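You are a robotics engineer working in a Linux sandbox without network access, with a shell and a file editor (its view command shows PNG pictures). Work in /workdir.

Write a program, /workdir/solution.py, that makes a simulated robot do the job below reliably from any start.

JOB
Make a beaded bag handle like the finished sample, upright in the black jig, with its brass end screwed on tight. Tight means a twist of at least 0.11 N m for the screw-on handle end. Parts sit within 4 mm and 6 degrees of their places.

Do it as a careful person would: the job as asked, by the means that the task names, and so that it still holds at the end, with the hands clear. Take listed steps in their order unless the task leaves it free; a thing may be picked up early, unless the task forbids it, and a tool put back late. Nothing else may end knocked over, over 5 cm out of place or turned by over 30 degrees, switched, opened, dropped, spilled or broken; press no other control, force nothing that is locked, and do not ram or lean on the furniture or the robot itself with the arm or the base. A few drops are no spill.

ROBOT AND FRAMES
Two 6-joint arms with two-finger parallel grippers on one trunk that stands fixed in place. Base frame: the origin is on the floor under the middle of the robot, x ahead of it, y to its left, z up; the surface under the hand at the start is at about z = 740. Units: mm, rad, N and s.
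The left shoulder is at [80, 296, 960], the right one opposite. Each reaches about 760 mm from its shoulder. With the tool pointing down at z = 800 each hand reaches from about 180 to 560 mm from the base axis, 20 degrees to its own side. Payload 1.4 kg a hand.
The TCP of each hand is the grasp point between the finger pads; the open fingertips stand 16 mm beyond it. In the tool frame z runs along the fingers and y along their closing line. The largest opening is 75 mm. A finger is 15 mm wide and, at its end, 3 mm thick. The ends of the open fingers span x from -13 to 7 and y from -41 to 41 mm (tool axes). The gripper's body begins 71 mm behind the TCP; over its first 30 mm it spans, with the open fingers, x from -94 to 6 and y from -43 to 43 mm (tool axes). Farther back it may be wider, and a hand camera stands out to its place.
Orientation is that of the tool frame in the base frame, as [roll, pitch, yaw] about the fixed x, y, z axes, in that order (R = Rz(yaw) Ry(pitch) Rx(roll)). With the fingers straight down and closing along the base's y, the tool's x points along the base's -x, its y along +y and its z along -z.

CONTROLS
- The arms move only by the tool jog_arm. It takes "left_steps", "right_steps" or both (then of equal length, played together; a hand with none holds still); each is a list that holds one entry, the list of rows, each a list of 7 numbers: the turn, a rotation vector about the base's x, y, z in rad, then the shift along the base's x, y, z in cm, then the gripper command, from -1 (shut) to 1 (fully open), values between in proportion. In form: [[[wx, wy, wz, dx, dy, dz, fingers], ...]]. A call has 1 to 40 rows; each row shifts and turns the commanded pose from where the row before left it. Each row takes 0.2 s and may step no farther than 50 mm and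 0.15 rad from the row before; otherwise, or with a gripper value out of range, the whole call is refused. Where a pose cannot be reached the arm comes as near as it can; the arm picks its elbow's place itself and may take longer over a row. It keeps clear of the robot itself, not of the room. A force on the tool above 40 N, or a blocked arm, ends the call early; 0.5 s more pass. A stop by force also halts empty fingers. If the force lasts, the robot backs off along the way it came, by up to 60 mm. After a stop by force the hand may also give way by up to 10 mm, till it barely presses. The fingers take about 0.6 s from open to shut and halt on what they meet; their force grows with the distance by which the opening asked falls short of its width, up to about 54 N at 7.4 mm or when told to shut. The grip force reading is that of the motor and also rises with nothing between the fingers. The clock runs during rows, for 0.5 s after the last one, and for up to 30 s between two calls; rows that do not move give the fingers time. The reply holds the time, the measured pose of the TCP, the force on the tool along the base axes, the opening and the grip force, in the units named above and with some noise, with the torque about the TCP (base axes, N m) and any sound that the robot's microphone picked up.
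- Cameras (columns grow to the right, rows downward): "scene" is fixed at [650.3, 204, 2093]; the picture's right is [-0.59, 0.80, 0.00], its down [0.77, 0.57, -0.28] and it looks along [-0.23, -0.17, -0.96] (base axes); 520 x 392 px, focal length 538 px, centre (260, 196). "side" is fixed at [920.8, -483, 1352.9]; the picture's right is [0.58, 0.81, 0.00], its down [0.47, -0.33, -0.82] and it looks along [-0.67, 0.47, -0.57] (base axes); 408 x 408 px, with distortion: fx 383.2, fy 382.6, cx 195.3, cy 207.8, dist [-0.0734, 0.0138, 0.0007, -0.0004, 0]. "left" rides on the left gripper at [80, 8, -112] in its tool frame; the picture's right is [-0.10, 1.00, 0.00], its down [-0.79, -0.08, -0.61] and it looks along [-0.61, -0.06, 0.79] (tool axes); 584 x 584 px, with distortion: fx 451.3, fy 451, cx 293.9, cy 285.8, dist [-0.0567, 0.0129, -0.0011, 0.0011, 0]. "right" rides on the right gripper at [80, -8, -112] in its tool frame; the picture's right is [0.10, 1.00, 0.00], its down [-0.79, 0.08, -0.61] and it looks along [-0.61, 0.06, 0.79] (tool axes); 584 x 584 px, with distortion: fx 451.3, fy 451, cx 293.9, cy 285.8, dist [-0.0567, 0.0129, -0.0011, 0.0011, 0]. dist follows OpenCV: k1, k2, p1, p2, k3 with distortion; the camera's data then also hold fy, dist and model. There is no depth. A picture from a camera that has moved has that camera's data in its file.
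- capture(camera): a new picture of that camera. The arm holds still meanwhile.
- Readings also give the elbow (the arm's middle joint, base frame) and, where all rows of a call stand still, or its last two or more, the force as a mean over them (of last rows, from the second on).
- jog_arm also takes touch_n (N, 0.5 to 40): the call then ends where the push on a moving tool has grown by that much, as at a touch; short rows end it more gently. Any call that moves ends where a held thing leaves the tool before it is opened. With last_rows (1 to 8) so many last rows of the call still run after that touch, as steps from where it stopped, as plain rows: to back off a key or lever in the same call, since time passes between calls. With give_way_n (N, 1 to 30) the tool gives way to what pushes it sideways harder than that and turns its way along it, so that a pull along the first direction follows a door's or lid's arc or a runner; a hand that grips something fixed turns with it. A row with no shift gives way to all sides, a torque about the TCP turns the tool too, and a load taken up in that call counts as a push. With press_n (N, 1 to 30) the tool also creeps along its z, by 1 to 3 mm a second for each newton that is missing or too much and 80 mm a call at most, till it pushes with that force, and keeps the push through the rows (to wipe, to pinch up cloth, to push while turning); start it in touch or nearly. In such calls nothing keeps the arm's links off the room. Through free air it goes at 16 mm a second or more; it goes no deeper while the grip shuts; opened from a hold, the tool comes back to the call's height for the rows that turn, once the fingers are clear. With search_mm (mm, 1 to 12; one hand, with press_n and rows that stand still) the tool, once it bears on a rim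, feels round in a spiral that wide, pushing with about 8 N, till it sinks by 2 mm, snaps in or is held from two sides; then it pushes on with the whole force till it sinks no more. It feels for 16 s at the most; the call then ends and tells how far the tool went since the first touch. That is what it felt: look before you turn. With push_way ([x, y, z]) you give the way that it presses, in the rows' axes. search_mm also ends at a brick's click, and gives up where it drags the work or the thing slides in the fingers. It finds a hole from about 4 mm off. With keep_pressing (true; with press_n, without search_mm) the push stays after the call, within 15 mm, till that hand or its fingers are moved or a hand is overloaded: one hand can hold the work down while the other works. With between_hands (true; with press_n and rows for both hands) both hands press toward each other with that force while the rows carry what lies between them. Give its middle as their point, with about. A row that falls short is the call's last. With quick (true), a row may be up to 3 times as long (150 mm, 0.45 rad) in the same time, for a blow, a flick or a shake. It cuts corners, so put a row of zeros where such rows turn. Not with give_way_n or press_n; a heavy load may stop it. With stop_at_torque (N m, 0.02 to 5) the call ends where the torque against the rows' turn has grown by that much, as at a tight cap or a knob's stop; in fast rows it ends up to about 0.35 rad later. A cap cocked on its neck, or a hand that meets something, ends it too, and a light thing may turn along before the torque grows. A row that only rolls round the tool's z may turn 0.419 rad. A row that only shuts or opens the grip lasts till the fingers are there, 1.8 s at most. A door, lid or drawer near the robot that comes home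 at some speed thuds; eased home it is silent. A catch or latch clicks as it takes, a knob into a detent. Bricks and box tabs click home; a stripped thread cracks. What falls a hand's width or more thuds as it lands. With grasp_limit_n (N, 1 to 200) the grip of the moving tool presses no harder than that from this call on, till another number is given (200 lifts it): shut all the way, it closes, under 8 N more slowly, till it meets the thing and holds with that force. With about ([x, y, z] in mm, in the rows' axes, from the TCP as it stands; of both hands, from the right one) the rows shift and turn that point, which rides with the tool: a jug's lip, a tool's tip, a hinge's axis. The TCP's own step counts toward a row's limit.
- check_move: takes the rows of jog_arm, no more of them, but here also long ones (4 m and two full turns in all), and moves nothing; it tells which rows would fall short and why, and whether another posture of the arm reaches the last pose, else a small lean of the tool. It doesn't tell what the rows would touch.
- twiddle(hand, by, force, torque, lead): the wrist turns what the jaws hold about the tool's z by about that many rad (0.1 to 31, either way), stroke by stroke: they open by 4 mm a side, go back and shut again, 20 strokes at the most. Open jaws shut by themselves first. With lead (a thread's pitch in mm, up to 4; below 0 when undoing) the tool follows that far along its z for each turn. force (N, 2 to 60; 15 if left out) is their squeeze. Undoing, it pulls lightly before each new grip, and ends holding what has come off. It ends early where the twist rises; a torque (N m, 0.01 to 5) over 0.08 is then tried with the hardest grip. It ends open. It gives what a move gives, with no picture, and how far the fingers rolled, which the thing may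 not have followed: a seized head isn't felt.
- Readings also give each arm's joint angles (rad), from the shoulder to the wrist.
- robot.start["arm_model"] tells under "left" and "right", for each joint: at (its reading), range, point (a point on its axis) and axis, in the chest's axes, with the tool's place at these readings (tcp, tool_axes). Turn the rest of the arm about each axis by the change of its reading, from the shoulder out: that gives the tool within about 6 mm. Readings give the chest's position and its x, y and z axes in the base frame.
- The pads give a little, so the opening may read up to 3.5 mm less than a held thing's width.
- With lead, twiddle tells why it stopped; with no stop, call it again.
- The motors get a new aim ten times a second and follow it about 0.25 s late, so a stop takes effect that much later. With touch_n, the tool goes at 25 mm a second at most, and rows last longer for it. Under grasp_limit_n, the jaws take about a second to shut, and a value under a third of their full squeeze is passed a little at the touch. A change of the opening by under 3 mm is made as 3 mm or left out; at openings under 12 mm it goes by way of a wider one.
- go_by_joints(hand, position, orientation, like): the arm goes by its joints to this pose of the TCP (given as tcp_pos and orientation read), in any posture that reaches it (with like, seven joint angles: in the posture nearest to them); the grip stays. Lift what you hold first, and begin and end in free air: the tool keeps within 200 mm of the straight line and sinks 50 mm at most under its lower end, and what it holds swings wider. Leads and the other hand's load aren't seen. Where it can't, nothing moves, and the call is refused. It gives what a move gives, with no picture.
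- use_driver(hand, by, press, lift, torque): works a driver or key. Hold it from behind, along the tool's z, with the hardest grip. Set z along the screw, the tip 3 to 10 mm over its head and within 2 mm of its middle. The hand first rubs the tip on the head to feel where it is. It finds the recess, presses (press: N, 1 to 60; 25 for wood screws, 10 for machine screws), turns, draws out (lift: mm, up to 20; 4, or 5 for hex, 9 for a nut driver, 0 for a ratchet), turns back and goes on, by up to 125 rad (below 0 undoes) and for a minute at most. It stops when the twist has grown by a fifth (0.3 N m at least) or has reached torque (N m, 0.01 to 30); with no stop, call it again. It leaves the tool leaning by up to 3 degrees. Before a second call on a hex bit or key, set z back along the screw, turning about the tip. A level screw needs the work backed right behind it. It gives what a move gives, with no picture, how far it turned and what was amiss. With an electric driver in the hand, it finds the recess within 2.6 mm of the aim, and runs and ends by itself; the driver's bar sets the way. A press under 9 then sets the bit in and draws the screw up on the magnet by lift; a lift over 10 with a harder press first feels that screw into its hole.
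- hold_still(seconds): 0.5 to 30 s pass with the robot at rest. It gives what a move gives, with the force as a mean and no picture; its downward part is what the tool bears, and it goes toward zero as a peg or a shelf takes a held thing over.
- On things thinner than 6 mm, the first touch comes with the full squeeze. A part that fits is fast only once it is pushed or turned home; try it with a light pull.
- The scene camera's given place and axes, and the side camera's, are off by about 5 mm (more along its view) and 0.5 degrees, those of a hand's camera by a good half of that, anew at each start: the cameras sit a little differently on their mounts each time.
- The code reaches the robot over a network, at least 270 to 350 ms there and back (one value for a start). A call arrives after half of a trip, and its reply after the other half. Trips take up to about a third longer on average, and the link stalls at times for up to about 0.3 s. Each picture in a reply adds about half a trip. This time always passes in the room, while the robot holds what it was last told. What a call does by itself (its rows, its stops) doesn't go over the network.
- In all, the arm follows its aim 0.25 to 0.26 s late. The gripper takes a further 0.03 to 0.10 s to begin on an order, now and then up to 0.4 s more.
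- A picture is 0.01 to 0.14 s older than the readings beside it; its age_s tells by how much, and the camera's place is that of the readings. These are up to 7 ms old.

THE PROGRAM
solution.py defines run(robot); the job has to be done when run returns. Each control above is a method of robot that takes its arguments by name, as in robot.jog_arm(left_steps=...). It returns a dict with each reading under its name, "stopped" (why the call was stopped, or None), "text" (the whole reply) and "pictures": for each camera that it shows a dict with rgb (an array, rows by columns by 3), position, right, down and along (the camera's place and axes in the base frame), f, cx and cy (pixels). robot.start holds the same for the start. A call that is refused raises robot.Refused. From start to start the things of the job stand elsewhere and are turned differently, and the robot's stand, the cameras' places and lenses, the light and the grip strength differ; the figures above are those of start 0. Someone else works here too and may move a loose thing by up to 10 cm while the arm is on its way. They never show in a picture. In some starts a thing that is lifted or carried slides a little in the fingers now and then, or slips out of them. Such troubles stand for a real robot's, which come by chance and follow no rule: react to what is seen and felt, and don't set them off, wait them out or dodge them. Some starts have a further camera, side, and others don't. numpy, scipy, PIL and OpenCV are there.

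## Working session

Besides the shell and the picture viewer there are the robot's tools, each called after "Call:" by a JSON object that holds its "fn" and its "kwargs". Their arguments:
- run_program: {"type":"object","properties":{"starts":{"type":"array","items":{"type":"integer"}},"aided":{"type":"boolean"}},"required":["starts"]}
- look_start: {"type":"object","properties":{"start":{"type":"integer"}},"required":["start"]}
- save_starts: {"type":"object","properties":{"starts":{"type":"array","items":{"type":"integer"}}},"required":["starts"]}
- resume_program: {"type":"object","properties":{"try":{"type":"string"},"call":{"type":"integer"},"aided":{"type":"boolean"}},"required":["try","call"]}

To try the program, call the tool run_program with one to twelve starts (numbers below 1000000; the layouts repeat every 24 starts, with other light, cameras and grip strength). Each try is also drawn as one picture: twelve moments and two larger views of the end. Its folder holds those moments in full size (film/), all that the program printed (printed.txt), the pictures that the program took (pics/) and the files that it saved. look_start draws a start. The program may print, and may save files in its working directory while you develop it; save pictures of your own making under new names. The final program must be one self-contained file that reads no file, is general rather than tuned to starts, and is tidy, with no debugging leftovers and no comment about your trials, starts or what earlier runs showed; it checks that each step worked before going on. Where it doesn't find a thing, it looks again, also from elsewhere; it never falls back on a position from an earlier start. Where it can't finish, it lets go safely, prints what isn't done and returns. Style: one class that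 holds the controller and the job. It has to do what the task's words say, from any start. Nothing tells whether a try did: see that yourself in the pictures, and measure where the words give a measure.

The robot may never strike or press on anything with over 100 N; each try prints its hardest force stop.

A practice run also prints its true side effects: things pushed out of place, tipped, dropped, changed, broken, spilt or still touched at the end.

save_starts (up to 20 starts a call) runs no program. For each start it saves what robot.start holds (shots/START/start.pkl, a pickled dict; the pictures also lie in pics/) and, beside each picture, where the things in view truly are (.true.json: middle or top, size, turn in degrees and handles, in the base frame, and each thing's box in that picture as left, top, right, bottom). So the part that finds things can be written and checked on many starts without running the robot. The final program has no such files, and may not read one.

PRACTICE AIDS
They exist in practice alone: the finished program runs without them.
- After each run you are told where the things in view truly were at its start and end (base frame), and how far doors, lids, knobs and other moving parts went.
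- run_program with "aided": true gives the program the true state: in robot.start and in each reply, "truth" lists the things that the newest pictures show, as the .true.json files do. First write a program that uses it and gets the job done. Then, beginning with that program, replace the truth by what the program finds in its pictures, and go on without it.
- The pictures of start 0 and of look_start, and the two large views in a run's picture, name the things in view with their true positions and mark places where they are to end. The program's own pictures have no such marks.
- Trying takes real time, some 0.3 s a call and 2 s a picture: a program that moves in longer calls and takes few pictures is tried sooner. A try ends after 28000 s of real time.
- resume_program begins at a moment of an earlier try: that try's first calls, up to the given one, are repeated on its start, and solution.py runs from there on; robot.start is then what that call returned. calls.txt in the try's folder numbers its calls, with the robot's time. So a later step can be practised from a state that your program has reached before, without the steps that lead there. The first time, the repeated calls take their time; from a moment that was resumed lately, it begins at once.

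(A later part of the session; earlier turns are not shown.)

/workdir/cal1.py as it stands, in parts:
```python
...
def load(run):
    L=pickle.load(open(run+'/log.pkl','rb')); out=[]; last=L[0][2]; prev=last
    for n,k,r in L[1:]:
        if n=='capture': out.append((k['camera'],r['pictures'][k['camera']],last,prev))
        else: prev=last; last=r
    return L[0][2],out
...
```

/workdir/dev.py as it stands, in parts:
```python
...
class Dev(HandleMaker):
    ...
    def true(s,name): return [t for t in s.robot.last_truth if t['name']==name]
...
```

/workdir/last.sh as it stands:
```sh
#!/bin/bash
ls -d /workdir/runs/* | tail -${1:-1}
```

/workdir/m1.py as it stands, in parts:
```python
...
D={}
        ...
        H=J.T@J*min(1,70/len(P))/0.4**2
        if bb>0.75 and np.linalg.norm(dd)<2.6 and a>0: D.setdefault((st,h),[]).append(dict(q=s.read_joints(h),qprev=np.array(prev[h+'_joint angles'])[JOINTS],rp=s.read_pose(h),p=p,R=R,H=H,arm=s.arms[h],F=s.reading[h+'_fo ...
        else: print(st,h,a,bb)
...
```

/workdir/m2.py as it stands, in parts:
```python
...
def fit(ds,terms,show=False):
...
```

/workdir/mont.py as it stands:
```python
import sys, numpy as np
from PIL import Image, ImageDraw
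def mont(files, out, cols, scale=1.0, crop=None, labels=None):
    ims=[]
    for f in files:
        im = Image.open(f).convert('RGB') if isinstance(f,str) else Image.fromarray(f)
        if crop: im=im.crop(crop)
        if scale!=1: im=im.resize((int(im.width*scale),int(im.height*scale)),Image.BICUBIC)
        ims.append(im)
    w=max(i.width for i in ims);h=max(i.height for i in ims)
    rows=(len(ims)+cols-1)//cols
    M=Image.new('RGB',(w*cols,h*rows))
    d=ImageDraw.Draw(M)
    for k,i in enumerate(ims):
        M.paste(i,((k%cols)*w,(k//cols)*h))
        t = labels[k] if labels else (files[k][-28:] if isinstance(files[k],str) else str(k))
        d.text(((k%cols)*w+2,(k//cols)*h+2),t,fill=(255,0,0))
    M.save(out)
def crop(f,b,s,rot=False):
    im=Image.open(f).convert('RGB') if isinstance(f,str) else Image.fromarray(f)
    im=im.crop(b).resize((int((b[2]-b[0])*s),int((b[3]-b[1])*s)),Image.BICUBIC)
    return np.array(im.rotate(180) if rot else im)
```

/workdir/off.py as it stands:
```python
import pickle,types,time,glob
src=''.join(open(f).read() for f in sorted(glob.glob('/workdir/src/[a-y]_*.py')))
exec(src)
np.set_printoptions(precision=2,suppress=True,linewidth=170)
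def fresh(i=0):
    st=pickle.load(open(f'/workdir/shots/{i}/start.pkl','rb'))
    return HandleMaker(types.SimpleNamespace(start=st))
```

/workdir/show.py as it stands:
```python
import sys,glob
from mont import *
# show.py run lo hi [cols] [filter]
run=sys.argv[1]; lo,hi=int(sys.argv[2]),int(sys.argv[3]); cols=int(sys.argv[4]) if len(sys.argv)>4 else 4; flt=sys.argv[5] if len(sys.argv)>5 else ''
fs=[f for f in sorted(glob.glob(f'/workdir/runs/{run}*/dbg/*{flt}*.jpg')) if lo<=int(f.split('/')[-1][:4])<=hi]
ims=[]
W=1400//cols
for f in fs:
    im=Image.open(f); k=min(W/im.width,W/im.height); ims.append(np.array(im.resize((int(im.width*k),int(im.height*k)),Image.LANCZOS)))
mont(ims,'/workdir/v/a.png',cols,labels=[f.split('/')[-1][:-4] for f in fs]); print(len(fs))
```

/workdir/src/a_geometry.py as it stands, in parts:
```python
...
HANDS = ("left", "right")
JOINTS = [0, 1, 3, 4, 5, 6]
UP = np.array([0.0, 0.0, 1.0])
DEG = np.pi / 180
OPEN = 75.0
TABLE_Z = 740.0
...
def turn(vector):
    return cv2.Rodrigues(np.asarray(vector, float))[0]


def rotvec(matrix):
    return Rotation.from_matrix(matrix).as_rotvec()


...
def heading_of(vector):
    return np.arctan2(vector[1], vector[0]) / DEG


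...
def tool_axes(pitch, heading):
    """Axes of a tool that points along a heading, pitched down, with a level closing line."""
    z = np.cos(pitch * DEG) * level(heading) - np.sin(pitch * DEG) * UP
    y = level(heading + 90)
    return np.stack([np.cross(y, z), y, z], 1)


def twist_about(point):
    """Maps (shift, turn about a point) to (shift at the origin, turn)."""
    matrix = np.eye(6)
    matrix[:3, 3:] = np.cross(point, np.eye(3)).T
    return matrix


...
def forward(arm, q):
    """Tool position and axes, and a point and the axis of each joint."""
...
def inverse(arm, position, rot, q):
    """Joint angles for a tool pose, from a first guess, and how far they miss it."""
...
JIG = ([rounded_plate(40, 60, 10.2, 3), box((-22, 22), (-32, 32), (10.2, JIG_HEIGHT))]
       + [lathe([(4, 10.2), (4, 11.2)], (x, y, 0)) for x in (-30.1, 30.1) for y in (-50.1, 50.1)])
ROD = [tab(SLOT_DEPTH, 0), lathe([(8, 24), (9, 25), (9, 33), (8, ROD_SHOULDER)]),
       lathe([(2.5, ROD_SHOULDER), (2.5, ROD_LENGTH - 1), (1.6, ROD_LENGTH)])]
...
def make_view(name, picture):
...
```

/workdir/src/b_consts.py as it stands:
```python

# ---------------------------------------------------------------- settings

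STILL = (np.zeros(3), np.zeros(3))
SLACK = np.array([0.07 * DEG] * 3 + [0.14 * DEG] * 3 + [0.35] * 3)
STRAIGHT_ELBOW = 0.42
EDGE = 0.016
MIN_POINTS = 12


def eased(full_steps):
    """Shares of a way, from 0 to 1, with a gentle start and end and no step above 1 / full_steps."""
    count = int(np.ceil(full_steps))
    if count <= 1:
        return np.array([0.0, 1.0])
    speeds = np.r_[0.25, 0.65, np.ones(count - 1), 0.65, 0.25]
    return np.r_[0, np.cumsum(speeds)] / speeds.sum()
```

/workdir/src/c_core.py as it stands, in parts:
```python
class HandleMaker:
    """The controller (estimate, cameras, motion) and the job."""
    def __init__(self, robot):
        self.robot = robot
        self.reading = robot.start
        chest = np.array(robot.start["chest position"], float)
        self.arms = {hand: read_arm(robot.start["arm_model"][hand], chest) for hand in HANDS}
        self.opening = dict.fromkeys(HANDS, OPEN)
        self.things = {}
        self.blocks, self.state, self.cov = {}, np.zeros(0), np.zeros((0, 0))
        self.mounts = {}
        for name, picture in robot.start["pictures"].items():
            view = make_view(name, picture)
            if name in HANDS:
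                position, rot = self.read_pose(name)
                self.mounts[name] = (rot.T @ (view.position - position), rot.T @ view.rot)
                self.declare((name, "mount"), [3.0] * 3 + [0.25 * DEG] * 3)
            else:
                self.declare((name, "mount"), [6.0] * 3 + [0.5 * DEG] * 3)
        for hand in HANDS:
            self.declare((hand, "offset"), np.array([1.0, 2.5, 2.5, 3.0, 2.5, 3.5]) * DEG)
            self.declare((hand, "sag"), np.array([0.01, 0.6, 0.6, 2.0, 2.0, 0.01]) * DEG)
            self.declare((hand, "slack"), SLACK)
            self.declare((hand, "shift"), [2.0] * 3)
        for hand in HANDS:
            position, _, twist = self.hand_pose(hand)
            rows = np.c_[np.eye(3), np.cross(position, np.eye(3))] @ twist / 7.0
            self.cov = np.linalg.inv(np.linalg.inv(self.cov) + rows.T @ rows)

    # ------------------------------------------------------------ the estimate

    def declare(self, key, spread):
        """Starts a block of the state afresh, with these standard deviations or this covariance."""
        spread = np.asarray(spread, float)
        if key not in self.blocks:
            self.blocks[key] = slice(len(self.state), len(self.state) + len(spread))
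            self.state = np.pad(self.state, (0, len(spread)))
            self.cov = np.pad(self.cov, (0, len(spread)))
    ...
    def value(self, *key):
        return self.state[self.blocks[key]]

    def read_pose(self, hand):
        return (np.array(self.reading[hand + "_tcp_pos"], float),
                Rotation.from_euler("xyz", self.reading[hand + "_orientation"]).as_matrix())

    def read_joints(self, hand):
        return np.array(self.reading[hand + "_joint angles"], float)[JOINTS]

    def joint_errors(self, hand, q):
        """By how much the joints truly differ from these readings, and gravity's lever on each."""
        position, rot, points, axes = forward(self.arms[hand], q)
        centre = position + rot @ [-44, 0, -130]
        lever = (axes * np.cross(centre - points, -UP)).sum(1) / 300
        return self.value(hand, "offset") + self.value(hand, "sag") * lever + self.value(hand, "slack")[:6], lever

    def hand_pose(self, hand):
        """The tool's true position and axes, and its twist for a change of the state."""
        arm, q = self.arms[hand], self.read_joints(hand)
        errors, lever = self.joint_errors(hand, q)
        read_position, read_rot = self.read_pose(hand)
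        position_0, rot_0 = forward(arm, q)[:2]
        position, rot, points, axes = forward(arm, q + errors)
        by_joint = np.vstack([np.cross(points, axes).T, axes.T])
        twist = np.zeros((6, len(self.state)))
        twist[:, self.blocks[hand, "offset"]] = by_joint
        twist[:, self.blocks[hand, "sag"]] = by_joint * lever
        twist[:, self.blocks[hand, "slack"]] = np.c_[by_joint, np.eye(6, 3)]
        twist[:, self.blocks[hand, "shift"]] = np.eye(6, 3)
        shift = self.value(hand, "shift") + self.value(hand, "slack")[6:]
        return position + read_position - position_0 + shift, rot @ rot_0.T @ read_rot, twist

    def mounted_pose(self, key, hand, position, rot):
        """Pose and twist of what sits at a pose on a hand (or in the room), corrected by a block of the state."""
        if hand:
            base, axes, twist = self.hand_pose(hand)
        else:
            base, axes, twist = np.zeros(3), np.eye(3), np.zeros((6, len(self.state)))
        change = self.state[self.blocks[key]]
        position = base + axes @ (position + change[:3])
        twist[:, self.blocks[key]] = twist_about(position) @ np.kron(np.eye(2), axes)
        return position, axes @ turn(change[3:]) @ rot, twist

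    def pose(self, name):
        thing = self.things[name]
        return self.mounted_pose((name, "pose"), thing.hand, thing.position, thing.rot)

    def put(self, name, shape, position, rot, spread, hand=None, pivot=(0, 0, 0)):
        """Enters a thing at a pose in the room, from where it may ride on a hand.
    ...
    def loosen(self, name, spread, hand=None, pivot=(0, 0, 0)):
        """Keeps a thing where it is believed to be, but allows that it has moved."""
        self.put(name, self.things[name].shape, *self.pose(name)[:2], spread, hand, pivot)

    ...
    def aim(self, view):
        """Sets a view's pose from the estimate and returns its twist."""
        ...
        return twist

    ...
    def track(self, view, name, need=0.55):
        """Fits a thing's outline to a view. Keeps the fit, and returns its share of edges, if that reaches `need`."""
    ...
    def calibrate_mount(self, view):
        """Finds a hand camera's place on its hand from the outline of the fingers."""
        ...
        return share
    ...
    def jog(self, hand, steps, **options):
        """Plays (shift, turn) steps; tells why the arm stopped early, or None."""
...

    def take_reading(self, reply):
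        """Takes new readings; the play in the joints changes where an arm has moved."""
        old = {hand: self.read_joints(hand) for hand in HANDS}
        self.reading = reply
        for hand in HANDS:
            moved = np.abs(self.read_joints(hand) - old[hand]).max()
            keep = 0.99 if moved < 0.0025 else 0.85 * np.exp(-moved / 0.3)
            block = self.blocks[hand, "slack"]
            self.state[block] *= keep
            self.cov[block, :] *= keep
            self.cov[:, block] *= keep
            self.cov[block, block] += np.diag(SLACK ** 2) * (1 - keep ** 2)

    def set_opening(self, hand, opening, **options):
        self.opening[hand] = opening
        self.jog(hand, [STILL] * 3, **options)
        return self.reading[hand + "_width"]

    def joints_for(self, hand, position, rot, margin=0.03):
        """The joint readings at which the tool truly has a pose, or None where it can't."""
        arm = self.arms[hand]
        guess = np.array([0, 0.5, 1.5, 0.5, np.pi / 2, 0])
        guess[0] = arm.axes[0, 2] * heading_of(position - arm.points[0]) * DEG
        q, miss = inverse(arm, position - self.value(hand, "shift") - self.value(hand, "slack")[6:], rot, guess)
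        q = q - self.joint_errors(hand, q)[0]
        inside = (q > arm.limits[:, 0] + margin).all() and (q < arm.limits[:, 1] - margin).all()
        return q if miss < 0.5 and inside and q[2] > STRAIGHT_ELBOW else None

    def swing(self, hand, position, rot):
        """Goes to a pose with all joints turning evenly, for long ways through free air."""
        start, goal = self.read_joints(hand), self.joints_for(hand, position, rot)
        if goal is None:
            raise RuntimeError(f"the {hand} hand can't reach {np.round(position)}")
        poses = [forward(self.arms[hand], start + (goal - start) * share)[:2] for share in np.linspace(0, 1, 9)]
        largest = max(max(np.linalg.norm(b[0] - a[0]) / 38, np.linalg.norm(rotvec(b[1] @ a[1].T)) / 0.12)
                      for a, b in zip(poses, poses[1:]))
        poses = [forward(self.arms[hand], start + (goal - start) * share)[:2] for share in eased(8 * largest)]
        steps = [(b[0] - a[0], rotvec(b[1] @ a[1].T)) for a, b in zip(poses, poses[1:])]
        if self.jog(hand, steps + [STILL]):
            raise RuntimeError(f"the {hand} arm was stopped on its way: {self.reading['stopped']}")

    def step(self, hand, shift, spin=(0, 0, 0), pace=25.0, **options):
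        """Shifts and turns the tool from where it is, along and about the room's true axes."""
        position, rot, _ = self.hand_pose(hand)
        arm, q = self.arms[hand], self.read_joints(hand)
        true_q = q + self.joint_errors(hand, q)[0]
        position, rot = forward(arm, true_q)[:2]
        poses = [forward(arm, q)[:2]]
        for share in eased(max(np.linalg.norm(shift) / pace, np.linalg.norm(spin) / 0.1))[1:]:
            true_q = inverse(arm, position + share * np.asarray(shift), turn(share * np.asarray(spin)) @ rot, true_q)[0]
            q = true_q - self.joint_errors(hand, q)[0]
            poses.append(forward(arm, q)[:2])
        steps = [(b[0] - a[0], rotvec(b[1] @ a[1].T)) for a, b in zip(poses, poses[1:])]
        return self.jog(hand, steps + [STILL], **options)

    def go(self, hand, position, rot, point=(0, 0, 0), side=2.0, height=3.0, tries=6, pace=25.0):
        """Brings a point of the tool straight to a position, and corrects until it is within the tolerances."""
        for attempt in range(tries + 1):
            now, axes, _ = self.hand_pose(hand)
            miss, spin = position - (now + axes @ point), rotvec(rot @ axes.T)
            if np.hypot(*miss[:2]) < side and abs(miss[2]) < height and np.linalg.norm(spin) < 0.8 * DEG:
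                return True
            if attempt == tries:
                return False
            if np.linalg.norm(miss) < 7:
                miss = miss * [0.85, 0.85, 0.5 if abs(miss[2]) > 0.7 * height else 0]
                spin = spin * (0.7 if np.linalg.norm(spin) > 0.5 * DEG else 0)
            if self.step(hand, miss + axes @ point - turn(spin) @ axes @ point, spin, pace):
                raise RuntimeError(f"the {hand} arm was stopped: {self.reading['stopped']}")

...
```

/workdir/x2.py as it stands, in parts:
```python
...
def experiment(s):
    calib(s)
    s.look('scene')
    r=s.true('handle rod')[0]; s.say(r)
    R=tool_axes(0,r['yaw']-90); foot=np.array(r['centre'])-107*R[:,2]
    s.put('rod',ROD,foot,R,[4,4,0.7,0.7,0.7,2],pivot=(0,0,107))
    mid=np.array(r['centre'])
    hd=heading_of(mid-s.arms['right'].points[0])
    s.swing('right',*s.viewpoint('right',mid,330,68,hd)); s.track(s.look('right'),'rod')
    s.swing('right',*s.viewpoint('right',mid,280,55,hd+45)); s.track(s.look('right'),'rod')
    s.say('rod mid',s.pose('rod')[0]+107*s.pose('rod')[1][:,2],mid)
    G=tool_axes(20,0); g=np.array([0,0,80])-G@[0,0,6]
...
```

```bash
cd /workdir && grep -v 'jog ' $(./last.sh)/dbg.txt | cut -c1-200
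```

```text
[6] swing [0. 0. 0.] [ 0.   0.  -0.1] [-0.1  0.   0. ] [0. 0. 0.] [1.4 1.4 1.3 1.4]
[11] swing [-0.1 -0.2  0.4] [0. 0. 0.] [0.1 0.  0. ] [0. 0. 0.] [1.4 1.3 1.3 1.4]
[16] swing [0.1 0.  0.1] [0. 0. 0.] [0. 0. 0.] [0.1 0.  0.1] [1.3 1.4 1.3 1.4]
[21] swing [0. 0. 0.] [0. 0. 0.] [ 0.  -0.1  0. ] [0.  0.  0.1] [1.4 1.3 1.4 1.3]
[22] [0, 0, -20] [ -1.3   0.4 -25.2]
[24] step [0. 0. 0.] [-0.1  0.   0. ] [1.3 1.4]
[25] [2, 0, 0] [ 1.9 -0.7  3.5]
[27] step [0.  0.  0.1] [0.  0.  0.1] [1.3 1.4]
[28] [0, 2, 0] [ 0.4  0.9 -0.3]
[30] step [0.1 0.  0.1] [0.  0.  0.1] [1.4 1.3]
[31] [-1, 0, 0] [-0.4 -0.5  0. ]
[33] step [0. 0. 0.] [ 0.   0.  -0.1] [1.3 1.4]
[34] [0, -1, 0] [0. 0. 0.]
[36] step [-0.1  0.   0. ] [0. 0. 0.] [1.4 1.4]
[37] [0, 0, -5] [-0.2  0.2 -5.3]
[39] step [ 0.   0.  -0.1] [0. 0. 0.] [1.3 1.4]
[40] [0, 0, -5] [ 0.5  1.  -5.8]
[42] step [-0.4 -1.   0.5] [0. 0. 0.] [1.3 1.3]
[43] [0, 0, 5] [ 0.2 -0.6  5.9]
[45] step [0.1 0.  0. ] [0.  0.  0.1] [1.3 1.4]
[46] [5, 0, 0] [ 4.8 -1.4  4.5]
[48] step [0. 0. 0.] [0. 0. 0.] [1.4 1.3]
[49] [0, 5, 0] [-0.8  5.5 -7.5]
[51] step [0.  0.1 0. ] [0. 0. 0.] [1.3 1.3]
[52] [0, 0, -30] [  1.2  -0.5 -25.2]
[54] step [ 0.   0.  -0.1] [0. 0. 0.] [1.3 1.4]
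[55] [0, 0, 30] [-0.3  0.2 27. ]
[57] step [0.1 0.  0.1] [0. 0. 0.] [1.4 1.3]
[57] time_s: 88.9
left_tcp_pos: [557.4, 7.7, 965.9]
left_orientation: [-3.138, 0.76, 2.611]
left_force: [-1.5, 0.3, -0.3]
left_mean force: [-0.44, 0.17, -0.33]
left_torque: [0.0, -0.02, 0.02]
left_width: 75.0
left_gripper_force: 0.0
left_joint angles: [0.531, 0.707, 0.0, 1.066, 0.609, 1.566, 0.0]
left_elbow: [224.9, 202.9, 1161.1]
right_tcp_pos: [329.3, -299.6, 979.7]
right_orientation: [-3.14, 0.342, -3.141]
right_force: [0.1, 1.1, -0.9]
right_mean force: [0.45, 0.0, 0.18]
right_torque: [0.01, 0.02, -0.02]
right_width: 75.0
right_gripper_force: 0.0
right_joint angles: [0.003, -0.161, 0.0, 1.97, 0.99, 1.574, 0.003]
right_elbow: [38.0, -299.9, 1221.0]
chest position: [0.0, -0.0, 959.9]
chest axes: [[1.0, 0.0, 0.0], [0.0, 1.0, 0.0], [0.0, 0.0, 1.0]]
[58] [0, 0, -20] [ -0.5   0.7 -20.4]
[60] still5 [0. 0. 0.] [0. 0. 0.] [1.3 1.4]
[61] [10, 0, 0] [10.2 -0.8  6.6]
[63] still5 [0. 0. 0.] [ 0.   0.  -0.1] [1.4 1.3]
[64] [0, 10, 0] [ -0.5  10.8 -10.7]
[66] still5 [0.  0.  0.1] [0.1 0.  0. ] [1.4 1.3]
[67] [0, 0, 20] [ 1.5 -1.1 23.5]
[69] still5 [0.  0.1 0. ] [0. 0. 0.] [1.3 1.3]
```

```bash
cd /workdir && cat > t.py <<'E'
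from off import *
for st in (9,2,17):
    L=pickle.load(open(f'runs/010_start{st}/log.pkl','rb'))
    s=HandleMaker(types.SimpleNamespace(start=L[0][2])); M={h:[] for h in HANDS}
    for n,k,r in L[1:]:
        if n!='capture': s.reading=r; continue
        h=k['camera']; v=make_view(h,r['pictures'][h]); p,R=s.read_pose(h)
        M[h].append(np.r_[R.T@(v.position-p),rotvec(R.T@v.rot@s.mounts[h][1].T)/DEG,(v.position-p-R@s.mounts[h][0])])
    for h in HANDS:
        a=np.array(M[h]); print(st,h,s.mounts[h][0],'med',np.median(a,0),'mad',1.48*np.median(abs(a-np.median(a,0)),0))
print({k:v for k,v in r['pictures'][h].items() if k!='rgb'} if 'pictures' in r and r['pictures'] else '')
print({k:v for k,v in L[2][2].items() if k not in('pictures','truth')}['text'][:100]); 
for n,k,r in L[1:6]:
    if n=='capture': print({k:v for k,v in r['pictures'][k['camera']].items() if k!='rgb'})
print(np.array(M['right'])[:12])
E
python3 t.py
```

```text
9 left [  79.16    8.23 -110.74] med [  80.25    8.47 -110.87   -0.03   -0.01    0.07   -0.26    0.97   -0.46] mad [0.55 0.27 0.22 0.04 0.05 0.04 0.25 0.61 0.42]
9 right [  78.8    -7.08 -111.66] med [  79.35   -7.7  -110.74    0.01   -0.07    0.04    0.79   -0.19   -1.  ] mad [0.37 1.33 0.2  0.04 0.06 0.04 1.09 0.23 0.24]
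2 left [  79.33    8.49 -110.73] med [  80.23    8.5  -110.85    0.05    0.07    0.02   -0.27    0.66   -0.34] mad [0.64 0.22 0.3  0.06 0.04 0.03 0.25 0.64 0.46]
2 right [  79.03   -6.86 -111.07] med [  79.32   -7.49 -110.64    0.13   -0.08   -0.03    0.62   -0.14   -0.46] mad [0.38 1.24 0.24 0.06 0.06 0.04 1.36 0.35 0.27]
17 left [  79.57    7.35 -111.17] med [  80.12    7.53 -110.77    0.08   -0.09   -0.04   -0.04   -0.06   -0.59] mad [0.43 0.36 0.18 0.1  0.05 0.05 0.62 0.35 0.24]
17 right [  79.75   -8.7  -111.38] med [  80.48   -8.65 -111.46   -0.08   -0.09    0.04   -0.37   -0.71   -0.26] mad [0.72 0.44 0.41 0.05 0.05 0.03 0.23 0.66 0.3 ]

time_s: 7.5
left_tcp_pos: [369.4, 32.1, 902.7]
left_orientation: [-2.239, -0.057, -2.159]
left_force
{'position': array([250.2,  19. , 969.8]), 'right': array([-0.49,  0.39, -0.78]), 'down': array([0.09, 0.91, 0.39]), 'along': array([ 0.87,  0.12, -0.48]), 'f': 451.3, 'cx': 293.9, 'cy': 285.8, 'fy': 451.0, 'dist': array([-0.06,  0.01, -0.  ,  0.  ,  0.  ]), 'model': 'radial', 'age_s': 0.076}
{'position': array([435.4, 276.3, 847.7]), 'right': array([0.94, 0.33, 0.08]), 'down': array([-0.1 ,  0.05,  0.99]), 'along': array([ 0.32, -0.94,  0.08]), 'f': 451.3, 'cx': 293.9, 'cy': 285.8, 'fy': 451.0, 'dist': array([-0.06,  0.01, -0.  ,  0.  ,  0.  ]), 'model': 'radial', 'age_s': 0.074}
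[[  79.22   -9.21 -110.84   -0.07   -0.09    0.01    0.61   -0.61   -0.29]
 [  79.95   -8.99 -111.45   -0.05   -0.01    0.06   -0.15   -0.33   -0.04]
 [  80.41   -8.75 -111.54   -0.13   -0.1     0.01   -0.45   -0.29   -0.42]
 [  80.38   -9.02 -111.46   -0.06   -0.09    0.05   -0.35   -0.5    -0.38]
 [  80.27   -9.42 -111.17   -0.11   -0.11    0.04   -0.2    -0.76   -0.47]
 [  81.2    -8.36 -111.37   -0.02   -0.1     0.04   -0.52   -1.31   -0.48]
 [  80.5    -8.99 -111.63   -0.05   -0.06    0.04   -0.52   -0.65   -0.13]
 [  79.6    -8.62 -111.21   -0.01    0.      0.06    0.23    0.03   -0.07]
 [  81.98   -8.42 -112.67   -0.03   -0.12    0.17   -0.46   -2.45   -0.74]
 [  81.     -8.09 -112.06   -0.02   -0.17    0.04   -0.55   -1.44   -0.24]
 [  81.     -8.4  -111.93   -0.1    -0.15    0.06   -0.37   -1.14   -0.72]
 [  81.59   -8.54 -111.3    -0.16   -0.15    0.06   -0.31   -1.62   -0.83]]
```

```bash
cd /workdir && sed -i 's/        s.reading=dict(s.reading); s.reading\[h+._tcp_pos.\]=pr/        rp0=s.read_pose(h); s.reading=dict(s.reading); s.reading[h+"_tcp_pos"]=pr/; s/dict(q=s.read_joints(h),/dict(rp0=rp0,q=s.read_joints(h),/' m1.py && python3 m1.py >/dev/null; cat > t.py <<'E'
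from m2 import *
base=['off','sag','shift','back']
for k,ds in D.items():
    for d in ds: d['rpc']=d['rp']; d['fk']=forward(d['arm'],d['q'])[:2]
    a=np.array([d['rp0'][0]-d['fk'][0] for d in ds]); b=np.array([d['rpc'][0]-d['fk'][0] for d in ds]); print(k,'tcp-fk',a.mean(0),a.std(0),'cam-fk',b.mean(0),b.std(0))
for basis in ('rpc','rp0','fk'):
    for ds in D.values():
        for d in ds: d['rp']=d[basis]
    for extra in ([],['baserot'],['baserot','tool']):
        print(basis,extra,np.array([fit(ds,base+extra) for ds in D.values()]))
E
python3 t.py
```

```text
(9, 'left') tcp-fk [ 0.03 -0.04  0.09] [0.26 0.3  0.35] cam-fk [-0.25  0.68 -0.34] [0.34 0.68 0.5 ]
(9, 'right') tcp-fk [-0.11  0.01  0.17] [0.27 0.2  0.32] cam-fk [ 0.84 -0.07 -0.74] [0.85 0.43 0.46]
(2, 'left') tcp-fk [ 0.06 -0.06  0.08] [0.25 0.28 0.24] cam-fk [-0.31  0.44 -0.29] [0.37 0.81 0.59]
(2, 'right') tcp-fk [-0.06 -0.09 -0.07] [0.26 0.31 0.38] cam-fk [ 0.82 -0.18 -0.36] [1.05 0.46 0.47]
(17, 'left') tcp-fk [-0.18  0.06  0.26] [0.24 0.28 0.31] cam-fk [-0.27 -0.11 -0.09] [0.44 0.42 0.48]
(17, 'right') tcp-fk [-0.14  0.08  0.26] [0.2  0.28 0.27] cam-fk [-0.39 -0.56  0.22] [0.47 0.62 0.34]
rpc [] [11.87 12.8  24.21 33.81 18.55 13.8 ]
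rpc ['baserot'] [ 8.6  10.05 12.1  27.86 11.9   7.59]
rpc ['baserot', 'tool'] [ 5.75  4.74  8.66 16.01  9.81  3.76]
rp0 [] [14.01 15.74 20.33 39.55 19.67 12.36]
rp0 ['baserot'] [ 9.79  9.29 11.79 23.58 12.81  8.21]
rp0 ['baserot', 'tool'] [ 6.35  5.67  7.3  21.72 10.96  5.45]
fk [] [14.68 21.51 22.25 41.06 23.62 15.44]
fk ['baserot'] [12.14 13.81 14.79 25.71 16.44 10.32]
fk ['baserot', 'tool'] [ 9.18  9.03 10.02 23.91 15.22  7.04]
```

```bash
cd /workdir && cat > t.py <<'E'
from off import *
import sys
def analyse(run,h,show=True):
    L=pickle.load(open(f'runs/{run}/log.pkl','rb'))
    s=HandleMaker(types.SimpleNamespace(start=L[0][2])); arm=s.arms[h]
    p,R=s.read_pose(h); qc=s.read_joints(h); out=[]
    for n,k,r in L[1:]:
        if n=='jog_arm' and h+'_steps' in k:
            q0=qc
            for row in k[h+'_steps'][0]:
                p=p+10*np.array(row[3:6]); R=turn(row[:3])@R; qc=inverse(arm,p,R,qc)[0]
            s.reading=r; qm=inverse(arm,*s.read_pose(h),qc)[0]
            out.append((qc-q0,qm-qc,qc))
            if show: print(np.round(10*np.sum(np.array(k[h+'_steps'][0])[:,3:6],0)),'dq',(qc-q0)/DEG,'e',(qm-qc)/DEG,'ep',s.read_pose(h)[0]-p)
    return out
analyse('011_start9','left')
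for run in ('010_start9','010_start2','010_start17'):
  for h in HANDS:
    o=analyse(run,h,False); dq=np.array([a for a,b,c in o]); e=np.array([b for a,b,c in o])/DEG
    print(run,h,'half',np.array([(np.median(e[dq[:,j]>0.03,j])-np.median(e[dq[:,j]<-0.03,j]))/2 for j in range(6)]),'mid',np.array([(np.median(e[dq[:,j]>0.03,j])+np.median(e[dq[:,j]<-0.03,j]))/2 for j in range(6)]),'sd',np.array([np.std(e[dq[:,j]>0.03,j]) for j in range(6)]))
E
python3 t.py
```

```text
[ 224. -403.  -88.] dq [ 74.89  10.39  16.29 -67.29  13.91  59.52] e [ 0.08  0.06 -0.56  0.48 -0.04  0.25] ep [ 0.74 -1.52  1.95]
[ 99. -98.  88.] dq [  0.48  26.29 -59.37  31.26 -13.8  -15.51] e [-0.13 -0.11 -0.23  0.25  0.09  0.07] ep [0.56 1.41 2.09]
[ -70.  248. -190.] dq [-24.16 -15.49  73.8  -58.17   1.11   1.47] e [ 0.25  0.45 -0.43  0.55 -0.01  0.17] ep [-0.5  -1.95 -2.26]
[  71. -247.  195.] dq [ 24.01  15.08 -73.8   57.82  -1.09  -1.24] e [-0.23 -0.2   0.26 -0.14 -0.03  0.16] ep [0.74 1.94 0.55]
[ -0.   0. -20.] dq [ 0.   -0.61  5.58 -4.98  0.   -0.  ] e [-0.2   0.3   0.13  0.35 -0.1   0.1 ] ep [-0.55  2.23 -4.55]
[ 2.  0. -0.] dq [-0.12  0.51 -0.85  0.34 -0.08 -0.09] e [-0.1  -0.16  0.37  0.05  0.05  0.25] ep [-0.75  1.53 -1.05]
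[-0.  2. -0.] dq [-0.2  -0.31  0.51 -0.2  -0.14 -0.14] e [-0.05  0.11 -0.06  0.2  -0.03  0.29] ep [-0.35  0.44 -1.15]
[-1.  0. -0.] dq [ 0.06 -0.25  0.42 -0.17  0.04  0.04] e [-0.    0.36 -0.52  0.42  0.12  0.32] ep [ 0.35 -0.07 -0.95]
[-0. -1. -0.] dq [ 0.1   0.15 -0.25  0.1   0.07  0.07] e [-0.1   0.21 -0.25  0.3   0.05  0.25] ep [ 0.36  0.93 -1.05]
[-0.  0. -5.] dq [-0.   -0.06  1.24 -1.18  0.   -0.  ] e [-0.11  0.22 -0.26  0.41  0.05  0.25] ep [ 0.06  1.13 -1.35]
[-0.  0. -5.] dq [ 0.   -0.04  1.19 -1.16  0.   -0.  ] e [-0.27  0.31 -0.26  0.44 -0.19  0.13] ep [ 0.56  2.13 -2.25]
[-0.  0.  5.] dq [ 0.    0.03 -1.19  1.16 -0.   -0.  ] e [-0.08  0.21 -0.27  0.25 -0.02  0.18] ep [ 0.36  0.53 -0.85]
[ 5.  0. -0.] dq [-0.3   1.26 -2.12  0.85 -0.21 -0.22] e [ 0.04 -0.22 -0.26  0.05  0.04  0.35] ep [ 0.26 -0.87  3.75]
[-0.  5. -0.] dq [-0.5  -0.76  1.27 -0.51 -0.34 -0.36] e [ 0.04  0.4  -0.07  0.16  0.04  0.35] ep [-0.54 -0.37 -3.75]
[ -0.   0. -30.] dq [-0.    0.15  6.56 -6.71 -0.   -0.  ] e [ 0.01  0.31 -0.81  0.57  0.01  0.33] ep [ 0.67 -0.77  1.05]
[-0.  0. 30.] dq [-0.   -0.17 -6.54  6.7   0.    0.  ] e [ 0.01  0.32 -0.15 -0.03  0.01  0.33] ep [ 0.38 -0.58 -2.05]
[  0.   0. -20.] dq [-0.    0.    4.54 -4.54 -0.   -0.  ] e [-0.04  0.36 -0.27  0.28 -0.02  0.3 ] ep [-0.02  0.12 -2.35]
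[10.  0.  0.] dq [-0.58  2.45 -4.14  1.7  -0.4  -0.42] e [ 0.01 -0.37 -0.08 -0.04 -0.05  0.33] ep [ 0.18 -0.68  4.25]
[ 0. 10.  0.] dq [-1.   -1.4   2.37 -0.96 -0.69 -0.72] e [ 0.01  0.84 -0.41  0.45  0.11  0.39] ep [-0.32  0.12 -6.55]
[ 0.  0. 20.] dq [-0.    0.08 -4.67  4.6  -0.    0.  ] e [ 0.    0.67 -0.57  0.11  0.01  0.32] ep [ 1.28 -0.98 -2.95]
010_start9 left half [-0.13 -0.28 -0.13 -0.22 -0.22 -0.2 ] mid [ 0.06  0.02 -0.02 -0.08  0.01  0.11] sd [0.08 0.25 0.22 0.32 0.11 0.12]
010_start9 right half [-0.12 -0.26 -0.33 -0.26 -0.17 -0.19] mid [ 0.03 -0.02  0.13 -0.01  0.04 -0.05] sd [0.1  0.24 0.34 1.5  0.17 0.16]
010_start2 left half [-0.13 -0.3  -0.28 -0.18 -0.25 -0.19] mid [-0.1  -0.08  0.26 -0.22 -0.06 -0.07] sd [0.18 0.23 0.36 0.28 0.14 0.16]
010_start2 right half [-0.16 -0.3  -0.25 -0.13 -0.2  -0.17] mid [ 0.06  0.01  0.14 -0.1   0.03 -0.01] sd [0.09 0.33 0.21 0.52 0.16 0.2 ]
010_start17 left half [-0.15 -0.29 -0.2  -0.22 -0.22 -0.2 ] mid [ 0.03  0.04 -0.    0.02  0.05  0.05] sd [0.08 0.21 0.28 0.23 0.13 0.17]
010_start17 right half [-0.12 -0.29 -0.13 -0.13 -0.21 -0.16] mid [ 0.01  0.08 -0.11  0.13 -0.02 -0.06] sd [0.1  0.25 0.19 0.36 0.18 0.18]
```

```bash
cd /workdir && python3 - <<'E'
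c=open('src/c_core.py').read()
def rep(a,b):
    global c
    assert a in c,a
    c=c.replace(a,b)
def between(a,b,new):
    global c
    i=c.index(a); j=c.index(b,i); c=c[:i]+new+c[j:]
between('        for hand in HANDS:\n            self.declare((hand, "offset")','    # ------------------------------------------------------------ the estimate','''        for hand in HANDS:
            for block, (usual, spread) in ARM_ERRORS.items():
                self.declare((hand, block), spread)
                self.value(hand, block)[:] = usual

''')
rep('''        self.opening = dict.fromkeys(HANDS, OPEN)
''','''        self.joints = {hand: self.read_joints(hand) for hand in HANDS}
        self.play = dict.fromkeys(HANDS, 0.0)
        self.opening = dict.fromkeys(HANDS, OPEN)
''')
between('    def read_joints','    def mounted_pose','''    def read_joints(self, hand):
        """The joint angles, refined by the finer reading of the tool's pose."""
        rounded = np.array(self.reading[hand + "_joint angles"], float)[JOINTS]
        q, miss = inverse(self.arms[hand], *self.read_pose(hand), rounded)
        return q if miss < 1 else rounded

    def take_reading(self, reply):
        """Takes new readings; the slack in the joints changes where an arm has moved."""
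        self.reading = reply
        for hand in HANDS:
            old, self.joints[hand] = self.joints[hand], self.read_joints(hand)
            moved = self.joints[hand] - old
            self.play[hand] = np.clip(self.play[hand] + moved[0], -BACKLASH, BACKLASH)
            keep = 0.995 if np.abs(moved).max() < 0.0025 else 0.85 * np.exp(-np.abs(moved).max() / 0.3)
            block = self.blocks[hand, "slack"]
            self.state[block] *= keep
            self.cov[block, :] *= keep
            self.cov[:, block] *= keep
            self.cov[block, block] += np.diag(ARM_ERRORS["slack"][1] ** 2) * (1 - keep ** 2)

    def joint_errors(self, hand, q):
        """By how much the joints truly differ from these readings, and gravity's lever on each."""
        position, rot, points, axes = forward(self.arms[hand], q)
        centre = position + rot @ [-44, 0, -130]
        lever = (axes * np.cross(centre - points, -UP)).sum(1) / 300
        errors = self.value(hand, "offset") + self.value(hand, "sag") * lever + self.value(hand, "slack")[:6]
        errors[0] -= self.play[hand]
        return errors, lever

    def true_arm(self, hand):
        arm, base = self.arms[hand], self.value(hand, "base")
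        rot = turn(base[3:])
        shift = WORK_SPOT - rot @ WORK_SPOT + base[:3] + self.value(hand, "slack")[6:]
        return SimpleNamespace(at=arm.at, limits=arm.limits, points=arm.points @ rot.T + shift, axes=arm.axes @ rot.T,
                               tcp=rot @ (arm.tcp + arm.tool @ self.value(hand, "tool")) + shift, tool=rot @ arm.tool)

    def hand_pose(self, hand):
        """The tool's true position and axes, and its twist for a change of the state."""
        errors, lever = self.joint_errors(hand, self.joints[hand])
        position, rot, points, axes = forward(self.true_arm(hand), self.joints[hand] + errors)
        by_joint = np.vstack([np.cross(points, axes).T, axes.T])
        twist = np.zeros((6, len(self.state)))
        twist[:, self.blocks[hand, "offset"]] = by_joint
        twist[:, self.blocks[hand, "sag"]] = by_joint * lever
        twist[:, self.blocks[hand, "slack"]] = np.c_[by_joint, np.eye(6, 3)]
        twist[:, self.blocks[hand, "base"]] = twist_about(WORK_SPOT)
        twist[:3, self.blocks[hand, "tool"]] = rot
        return position, rot, twist

''')
between('    def take_reading(self, reply):\n        """Takes new readings; the play','    def set_opening','')
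between('    def joints_for','    def go(','''    def joints_for(self, hand, position, rot, margin=0.03):
        """The joint readings at which the tool truly has a pose, or None where it can't."""
        arm = self.true_arm(hand)
        guess = np.array([0, 0.5, 1.5, 0.5, np.pi / 2, 0])
        guess[0] = np.sign(arm.axes[0, 2]) * heading_of(position - arm.points[0]) * DEG
        q, miss = inverse(arm, position, rot, guess)
        q = q - self.joint_errors(hand, q)[0]
        inside = (q > arm.limits[:, 0] + margin).all() and (q < arm.limits[:, 1] - margin).all()
        return q if miss < 0.5 and inside and q[2] > STRAIGHT_ELBOW else None

    def follow(self, hand, path, **options):
        """Leads the arm through a list of joint readings that begins with the present ones."""
        poses = [forward(self.arms[hand], q)[:2] for q in path]
        steps = [(b[0] - a[0], rotvec(b[1] @ a[1].T)) for a, b in zip(poses, poses[1:])]
        return self.jog(hand, steps + [STILL], **options)

    def swing(self, hand, position, rot):
        """Goes to a pose with all joints turning evenly, for long ways through free air."""
        start, goal = self.joints[hand], self.joints_for(hand, position, rot)
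        if goal is None:
            raise RuntimeError(f"the {hand} hand can't reach {np.round(position)}")
        poses = [forward(self.arms[hand], q)[:2] for q in np.linspace(start, goal, 9)]
        largest = max(max(np.linalg.norm(b[0] - a[0]) / 38, np.linalg.norm(rotvec(b[1] @ a[1].T)) / 0.12)
                      for a, b in zip(poses, poses[1:]))
        if self.follow(hand, [start + (goal - start) * share for share in eased(8 * largest)]):
            raise RuntimeError(f"the {hand} arm was stopped on its way: {self.reading['stopped']}")

    def step(self, hand, shift, spin=(0, 0, 0), point=(0, 0, 0), pace=25.0, turn_pace=0.1, **options):
        """Shifts a point of the tool from where it is and turns about it, along the room's true axes."""
        arm, path = self.true_arm(hand), [self.joints[hand]]
        true_q = path[0] + self.joint_errors(hand, path[0])[0]
        position, rot = forward(arm, true_q)[:2]
        for share in eased(max(np.linalg.norm(shift) / pace, np.linalg.norm(spin) / turn_pace))[1:]:
            axes = turn(share * np.asarray(spin)) @ rot
            true_q = inverse(arm, position + share * np.asarray(shift) + (rot - axes) @ point, axes, true_q)[0]
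            path.append(true_q - self.joint_errors(hand, true_q - self.joint_errors(hand, path[-1])[0])[0])
        return self.follow(hand, path, **options)

''')
rep('''self.step(hand, miss + axes @ point - turn(spin) @ axes @ point, spin, pace)''','self.step(hand, miss, spin, point, pace)')
open('src/c_core.py','w').write(c)
b=open('src/b_consts.py').read()
b=b.replace('''SLACK = np.array([0.07 * DEG] * 3 + [0.14 * DEG] * 3 + [0.35] * 3)
''','''WORK_SPOT = np.array([550.0, 0.0, 760.0])
BACKLASH = 0.11 * DEG
# How an arm differs from its readings: the usual value of each error, and its spread.
ARM_ERRORS = {
    "offset": (np.array([0, 0.8, -0.5, 1.0, 0, 0]) * DEG, np.array([0.9, 0.9, 0.9, 3.0, 2.5, 3.0]) * DEG),
    "sag": (np.array([0, 0.3, 0, 1.8, 2.2, 0]) * DEG, np.array([0.01, 0.3, 0.3, 0.8, 0.8, 0.01]) * DEG),
    "base": (np.array([6, 0, 7.5, 0, -DEG, 0]), np.array([10, 5, 4, 0.3 * DEG, 0.4 * DEG, 0.01 * DEG])),
    "tool": (np.zeros(3), np.full(3, 1.2)),
    "slack": (np.zeros(9), np.array([0.08 * DEG] * 3 + [0.16 * DEG] * 3 + [0.4] * 3)),
}
''')
open('src/b_consts.py','w').write(b)
E
cat > t.py <<'E'
from off import *
for st in (9,2,17):
    L=pickle.load(open(f'runs/010_start{st}/log.pkl','rb'))
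    s=HandleMaker(types.SimpleNamespace(start=L[0][2]))
    for h in HANDS: s.calibrate_mount(make_view(h,L[0][2]['pictures'][h]))
    s.put('jig',JIG,[550,0,TABLE_Z],np.eye(3),[10,10,0.1,0.05,0.05,1.5])
    E={h:[] for h in HANDS}
    for n,k,r in L[1:]:
        if n!='capture': s.take_reading(r); continue
        h=k['camera']; v=make_view(h,r['pictures'][h]); p,R=s.read_pose(h)
        if np.linalg.norm(v.position-p-R@s.mounts[h][0])>3: continue
        def rel():
            p,R,tw=s.hand_pose(h); pj,Rj,tj=s.pose('jig'); A=np.c_[np.eye(3),np.cross(pj,np.eye(3))]@(tj-tw)
            return (pj-p)@R,R,A
        a,R,A=rel(); C=A@s.cov@A.T; sh=s.track(v,'jig'); b,R2,_=rel(); d=R@(b-a)
        E[h].append(np.r_[d,d@np.linalg.solve(C,d),sh])
    for h in HANDS:
        e=np.array(E[h]); print(st,h,'first',np.linalg.norm(e[:8,:3],axis=1),'rms later',np.sqrt((e[6:,:3]**2).mean(0)),'chi',e[:,3].mean().round(1),e[:,3].max().round(1),'minshare',e[:,4].min().round(2))
        print('   ',s.value(h,'offset')/DEG,s.value(h,'sag')/DEG,s.value(h,'base')*[1,1,1,57,57,57],s.value(h,'tool'))
    print(s.pose('jig')[0])
E
python3 t.py
```

```text
9 left first [7.46 3.24 2.14 0.8  0.26 0.58 2.11 1.07] rms later [0.41 0.62 0.36] chi 0.3 1.3 minshare 0.86
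    [-0.02  0.4   0.02  1.59 -1.31 -0.19] [0.   0.25 0.08 1.48 2.85 0.  ] [ 7.11  2.74  5.82  0.03 -0.78 -0.  ] [ 0.86 -0.01 -1.33]
9 right first [18.7   1.76  1.69  0.43  0.54  2.43  1.07  0.89] rms later [0.75 0.59 0.36] chi 0.6 9.8 minshare 0.0
    [ 0.33  1.03 -0.46  3.42  2.44  3.81] [ 0.    0.23 -0.07  1.71  2.27 -0.  ] [ 8.73 -1.91  8.23  0.12 -0.88  0.  ] [ 0.94  0.31 -0.85]
[546.17  -3.33 740.  ]
2 left first [18.43  4.61  1.38  0.34  0.97  1.74  0.9   1.86] rms later [0.58 0.59 0.53] chi 0.5 4.0 minshare 0.82
    [-0.64  0.58 -0.17  3.24 -2.07 -0.27] [0.   0.3  0.09 1.51 2.66 0.  ] [ 9.91  4.27  5.6   0.16 -1.08 -0.  ] [ 0.9  -0.16 -0.66]
2 right first [16.1   0.89  0.88  0.46  0.2   1.5   0.7   0.95] rms later [0.99 0.78 0.55] chi 1.0 17.1 minshare 0.82
    [-0.49  0.98 -0.58  2.7  -2.18  0.44] [ 0.    0.32 -0.06  1.86  2.4  -0.  ] [ 7.39 -4.44  7.39 -0.03 -1.18  0.  ] [ 0.85  0.4  -1.03]
[544.7    0.68 740.  ]
17 left first [23.38  3.71  2.7   0.55  0.44  0.33  2.08  1.07] rms later [0.76 0.72 0.73] chi 0.8 8.7 minshare 0.0
    [-0.26  0.51 -0.08  3.83 -0.54  1.76] [ 0.    0.31  0.08  1.61  2.46 -0.  ] [17.53  3.09  7.17 -0.14 -1.09 -0.  ] [ 1.07 -0.22 -1.61]
17 right first [15.16  0.88  2.79  0.22  0.41  1.75  0.52  0.6 ] rms later [0.5  0.47 0.36] chi 0.3 1.5 minshare 0.91
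    [ 0.59  0.86 -0.62 -2.    0.65  1.69] [ 0.    0.26 -0.08  1.43  2.34 -0.  ] [-6.13 -3.42  9.14  0.14 -0.83  0.  ] [ 0.87  0.1  -1.17]
[550.6    1.32 740.  ]
```

```bash
cd /workdir && sed -i 's/"tool": (np.zeros(3), np.full(3, 1.2))/"tool": (np.array([0.9, 0, -1.1]), np.full(3, 0.8))/' src/b_consts.py && cat >> off.py <<'E'
exec(open('/workdir/dev.py').read())
import shutil
def replay(run):
    L=pickle.load(open(glob.glob(f'/workdir/runs/{run}*/log.pkl')[0],'rb'))
    shutil.rmtree('/workdir/runs/off',ignore_errors=True); os.makedirs('/workdir/runs/off')
    s=Dev(types.SimpleNamespace(start=L[0][2],n=0,last_truth=None)); s.out='/workdir/runs/off'
    for h in HANDS: s.calibrate_mount(make_view(h,L[0][2]['pictures'][h]))
    def gen():
        for i,(n,k,r) in enumerate(L):
            s.robot.n=i
            if 'truth' in r: s.robot.last_truth=r['truth']
            if n=='capture':
                v=make_view(k['camera'],r['pictures'][k['camera']]); s.aim(v); yield i,v
            elif i: s.take_reading(r); yield i,None
    return s,gen()
E
sed -i 's#runs/\* |#runs/0* |#' last.sh
cat > t.py <<'E'
from off import *
s,g=replay('009')
s.put('jig',JIG,[550,0,TABLE_Z],np.eye(3),[10,10,0.1,0.05,0.05,1.5])
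for i,v in g:
    if i==28:
        r=s.true('handle rod')[0]; R=tool_axes(0,r['yaw']-90); foot=np.array(r['centre'])-107*R[:,2]
        s.put('rod',ROD,foot,R,[6,6,0.7,0.7,0.7,2],pivot=(0,0,107))
    if i==42: s.loosen('rod',[1,1,1,1,1,1],'right',(0,0,80))
    if v is None or v.name not in HANDS: continue
    if i<28 or i>50: s.track(v,'jig')
    if i>28: s.track(v,'rod')
E
python3 t.py; tail -12 runs/off/dbg.txt; python3 show.py off 27 60 4 rod
```

```text
[26]   track right jig 0.98 (0.98 n=172) px [0.35 0.41] pos [545.71  -4.16 740.  ] d [-0.    0.02 -0.  ] z [-0.  0.] yaw -0.3
[30]   track right rod 0.00 (0.38 n=226) px [0. 0.] pos [ 418.35 -350.89  766.  ] d [0. 0. 0.] z [-20.53  53.49] yaw 0.0
[32]   track right rod 0.59 (0.58 n=255) px [ -0.85 -11.18] pos [ 418.55 -353.05  764.61] d [ 0.2  -2.15 -1.39] z [-21.29  53.19] yaw 137.5
[34]   track right rod 0.76 (0.76 n=269) px [8.76 3.68] pos [ 415.97 -353.46  765.34] d [-2.58 -0.42  0.72] z [-20.56  53.48] yaw 162.7
[37]   track right rod 0.73 (0.73 n=315) px [1.71 0.05] pos [ 415.89 -353.44  765.48] d [-0.08  0.03  0.14] z [-20.55  53.48] yaw 175.1
[39]   track right rod 0.71 (0.71 n=309) px [0.79 2.45] pos [ 415.75 -353.26  765.56] d [-0.13  0.18  0.08] z [-20.52  53.5 ] yaw -177.6
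[43]   track right rod 0.88 (0.89 n=202) px [-0.29 -0.77] pos [ 415.89 -353.25  766.04] d [0.14 0.01 0.49] z [-20.95  53.33] yaw -156.1
[45]   track right rod 0.87 (0.86 n=203) px [-0.19  0.02] pos [ 413.61 -353.89  880.24] d [ 0.05  0.   -0.09] z [-20.89  53.35] yaw -156.0
[51]   track left jig 0.96 (0.96 n=227) px [2.5  0.33] pos [547.8   -2.23 740.  ] d [-0.07  0.07 -0.  ] z [-0.  0.] yaw -0.1
[51]   track left rod 0.00 (0.16 n=76) px [0. 0.] pos [550.95  -1.74 791.29] d [0. 0. 0.] z [-0.    0.08] yaw 0.7
[53]   track left jig 0.91 (0.91 n=187) px [0.06 0.02] pos [547.81  -2.19 740.  ] d [ 0.02  0.04 -0.  ] z [-0.  0.] yaw -0.1
[53]   track left rod 0.00 (0.23 n=145) px [0. 0.] pos [550.72  -1.59 791.2 ] d [0. 0. 0.] z [0.11 0.08] yaw 0.7
9
```

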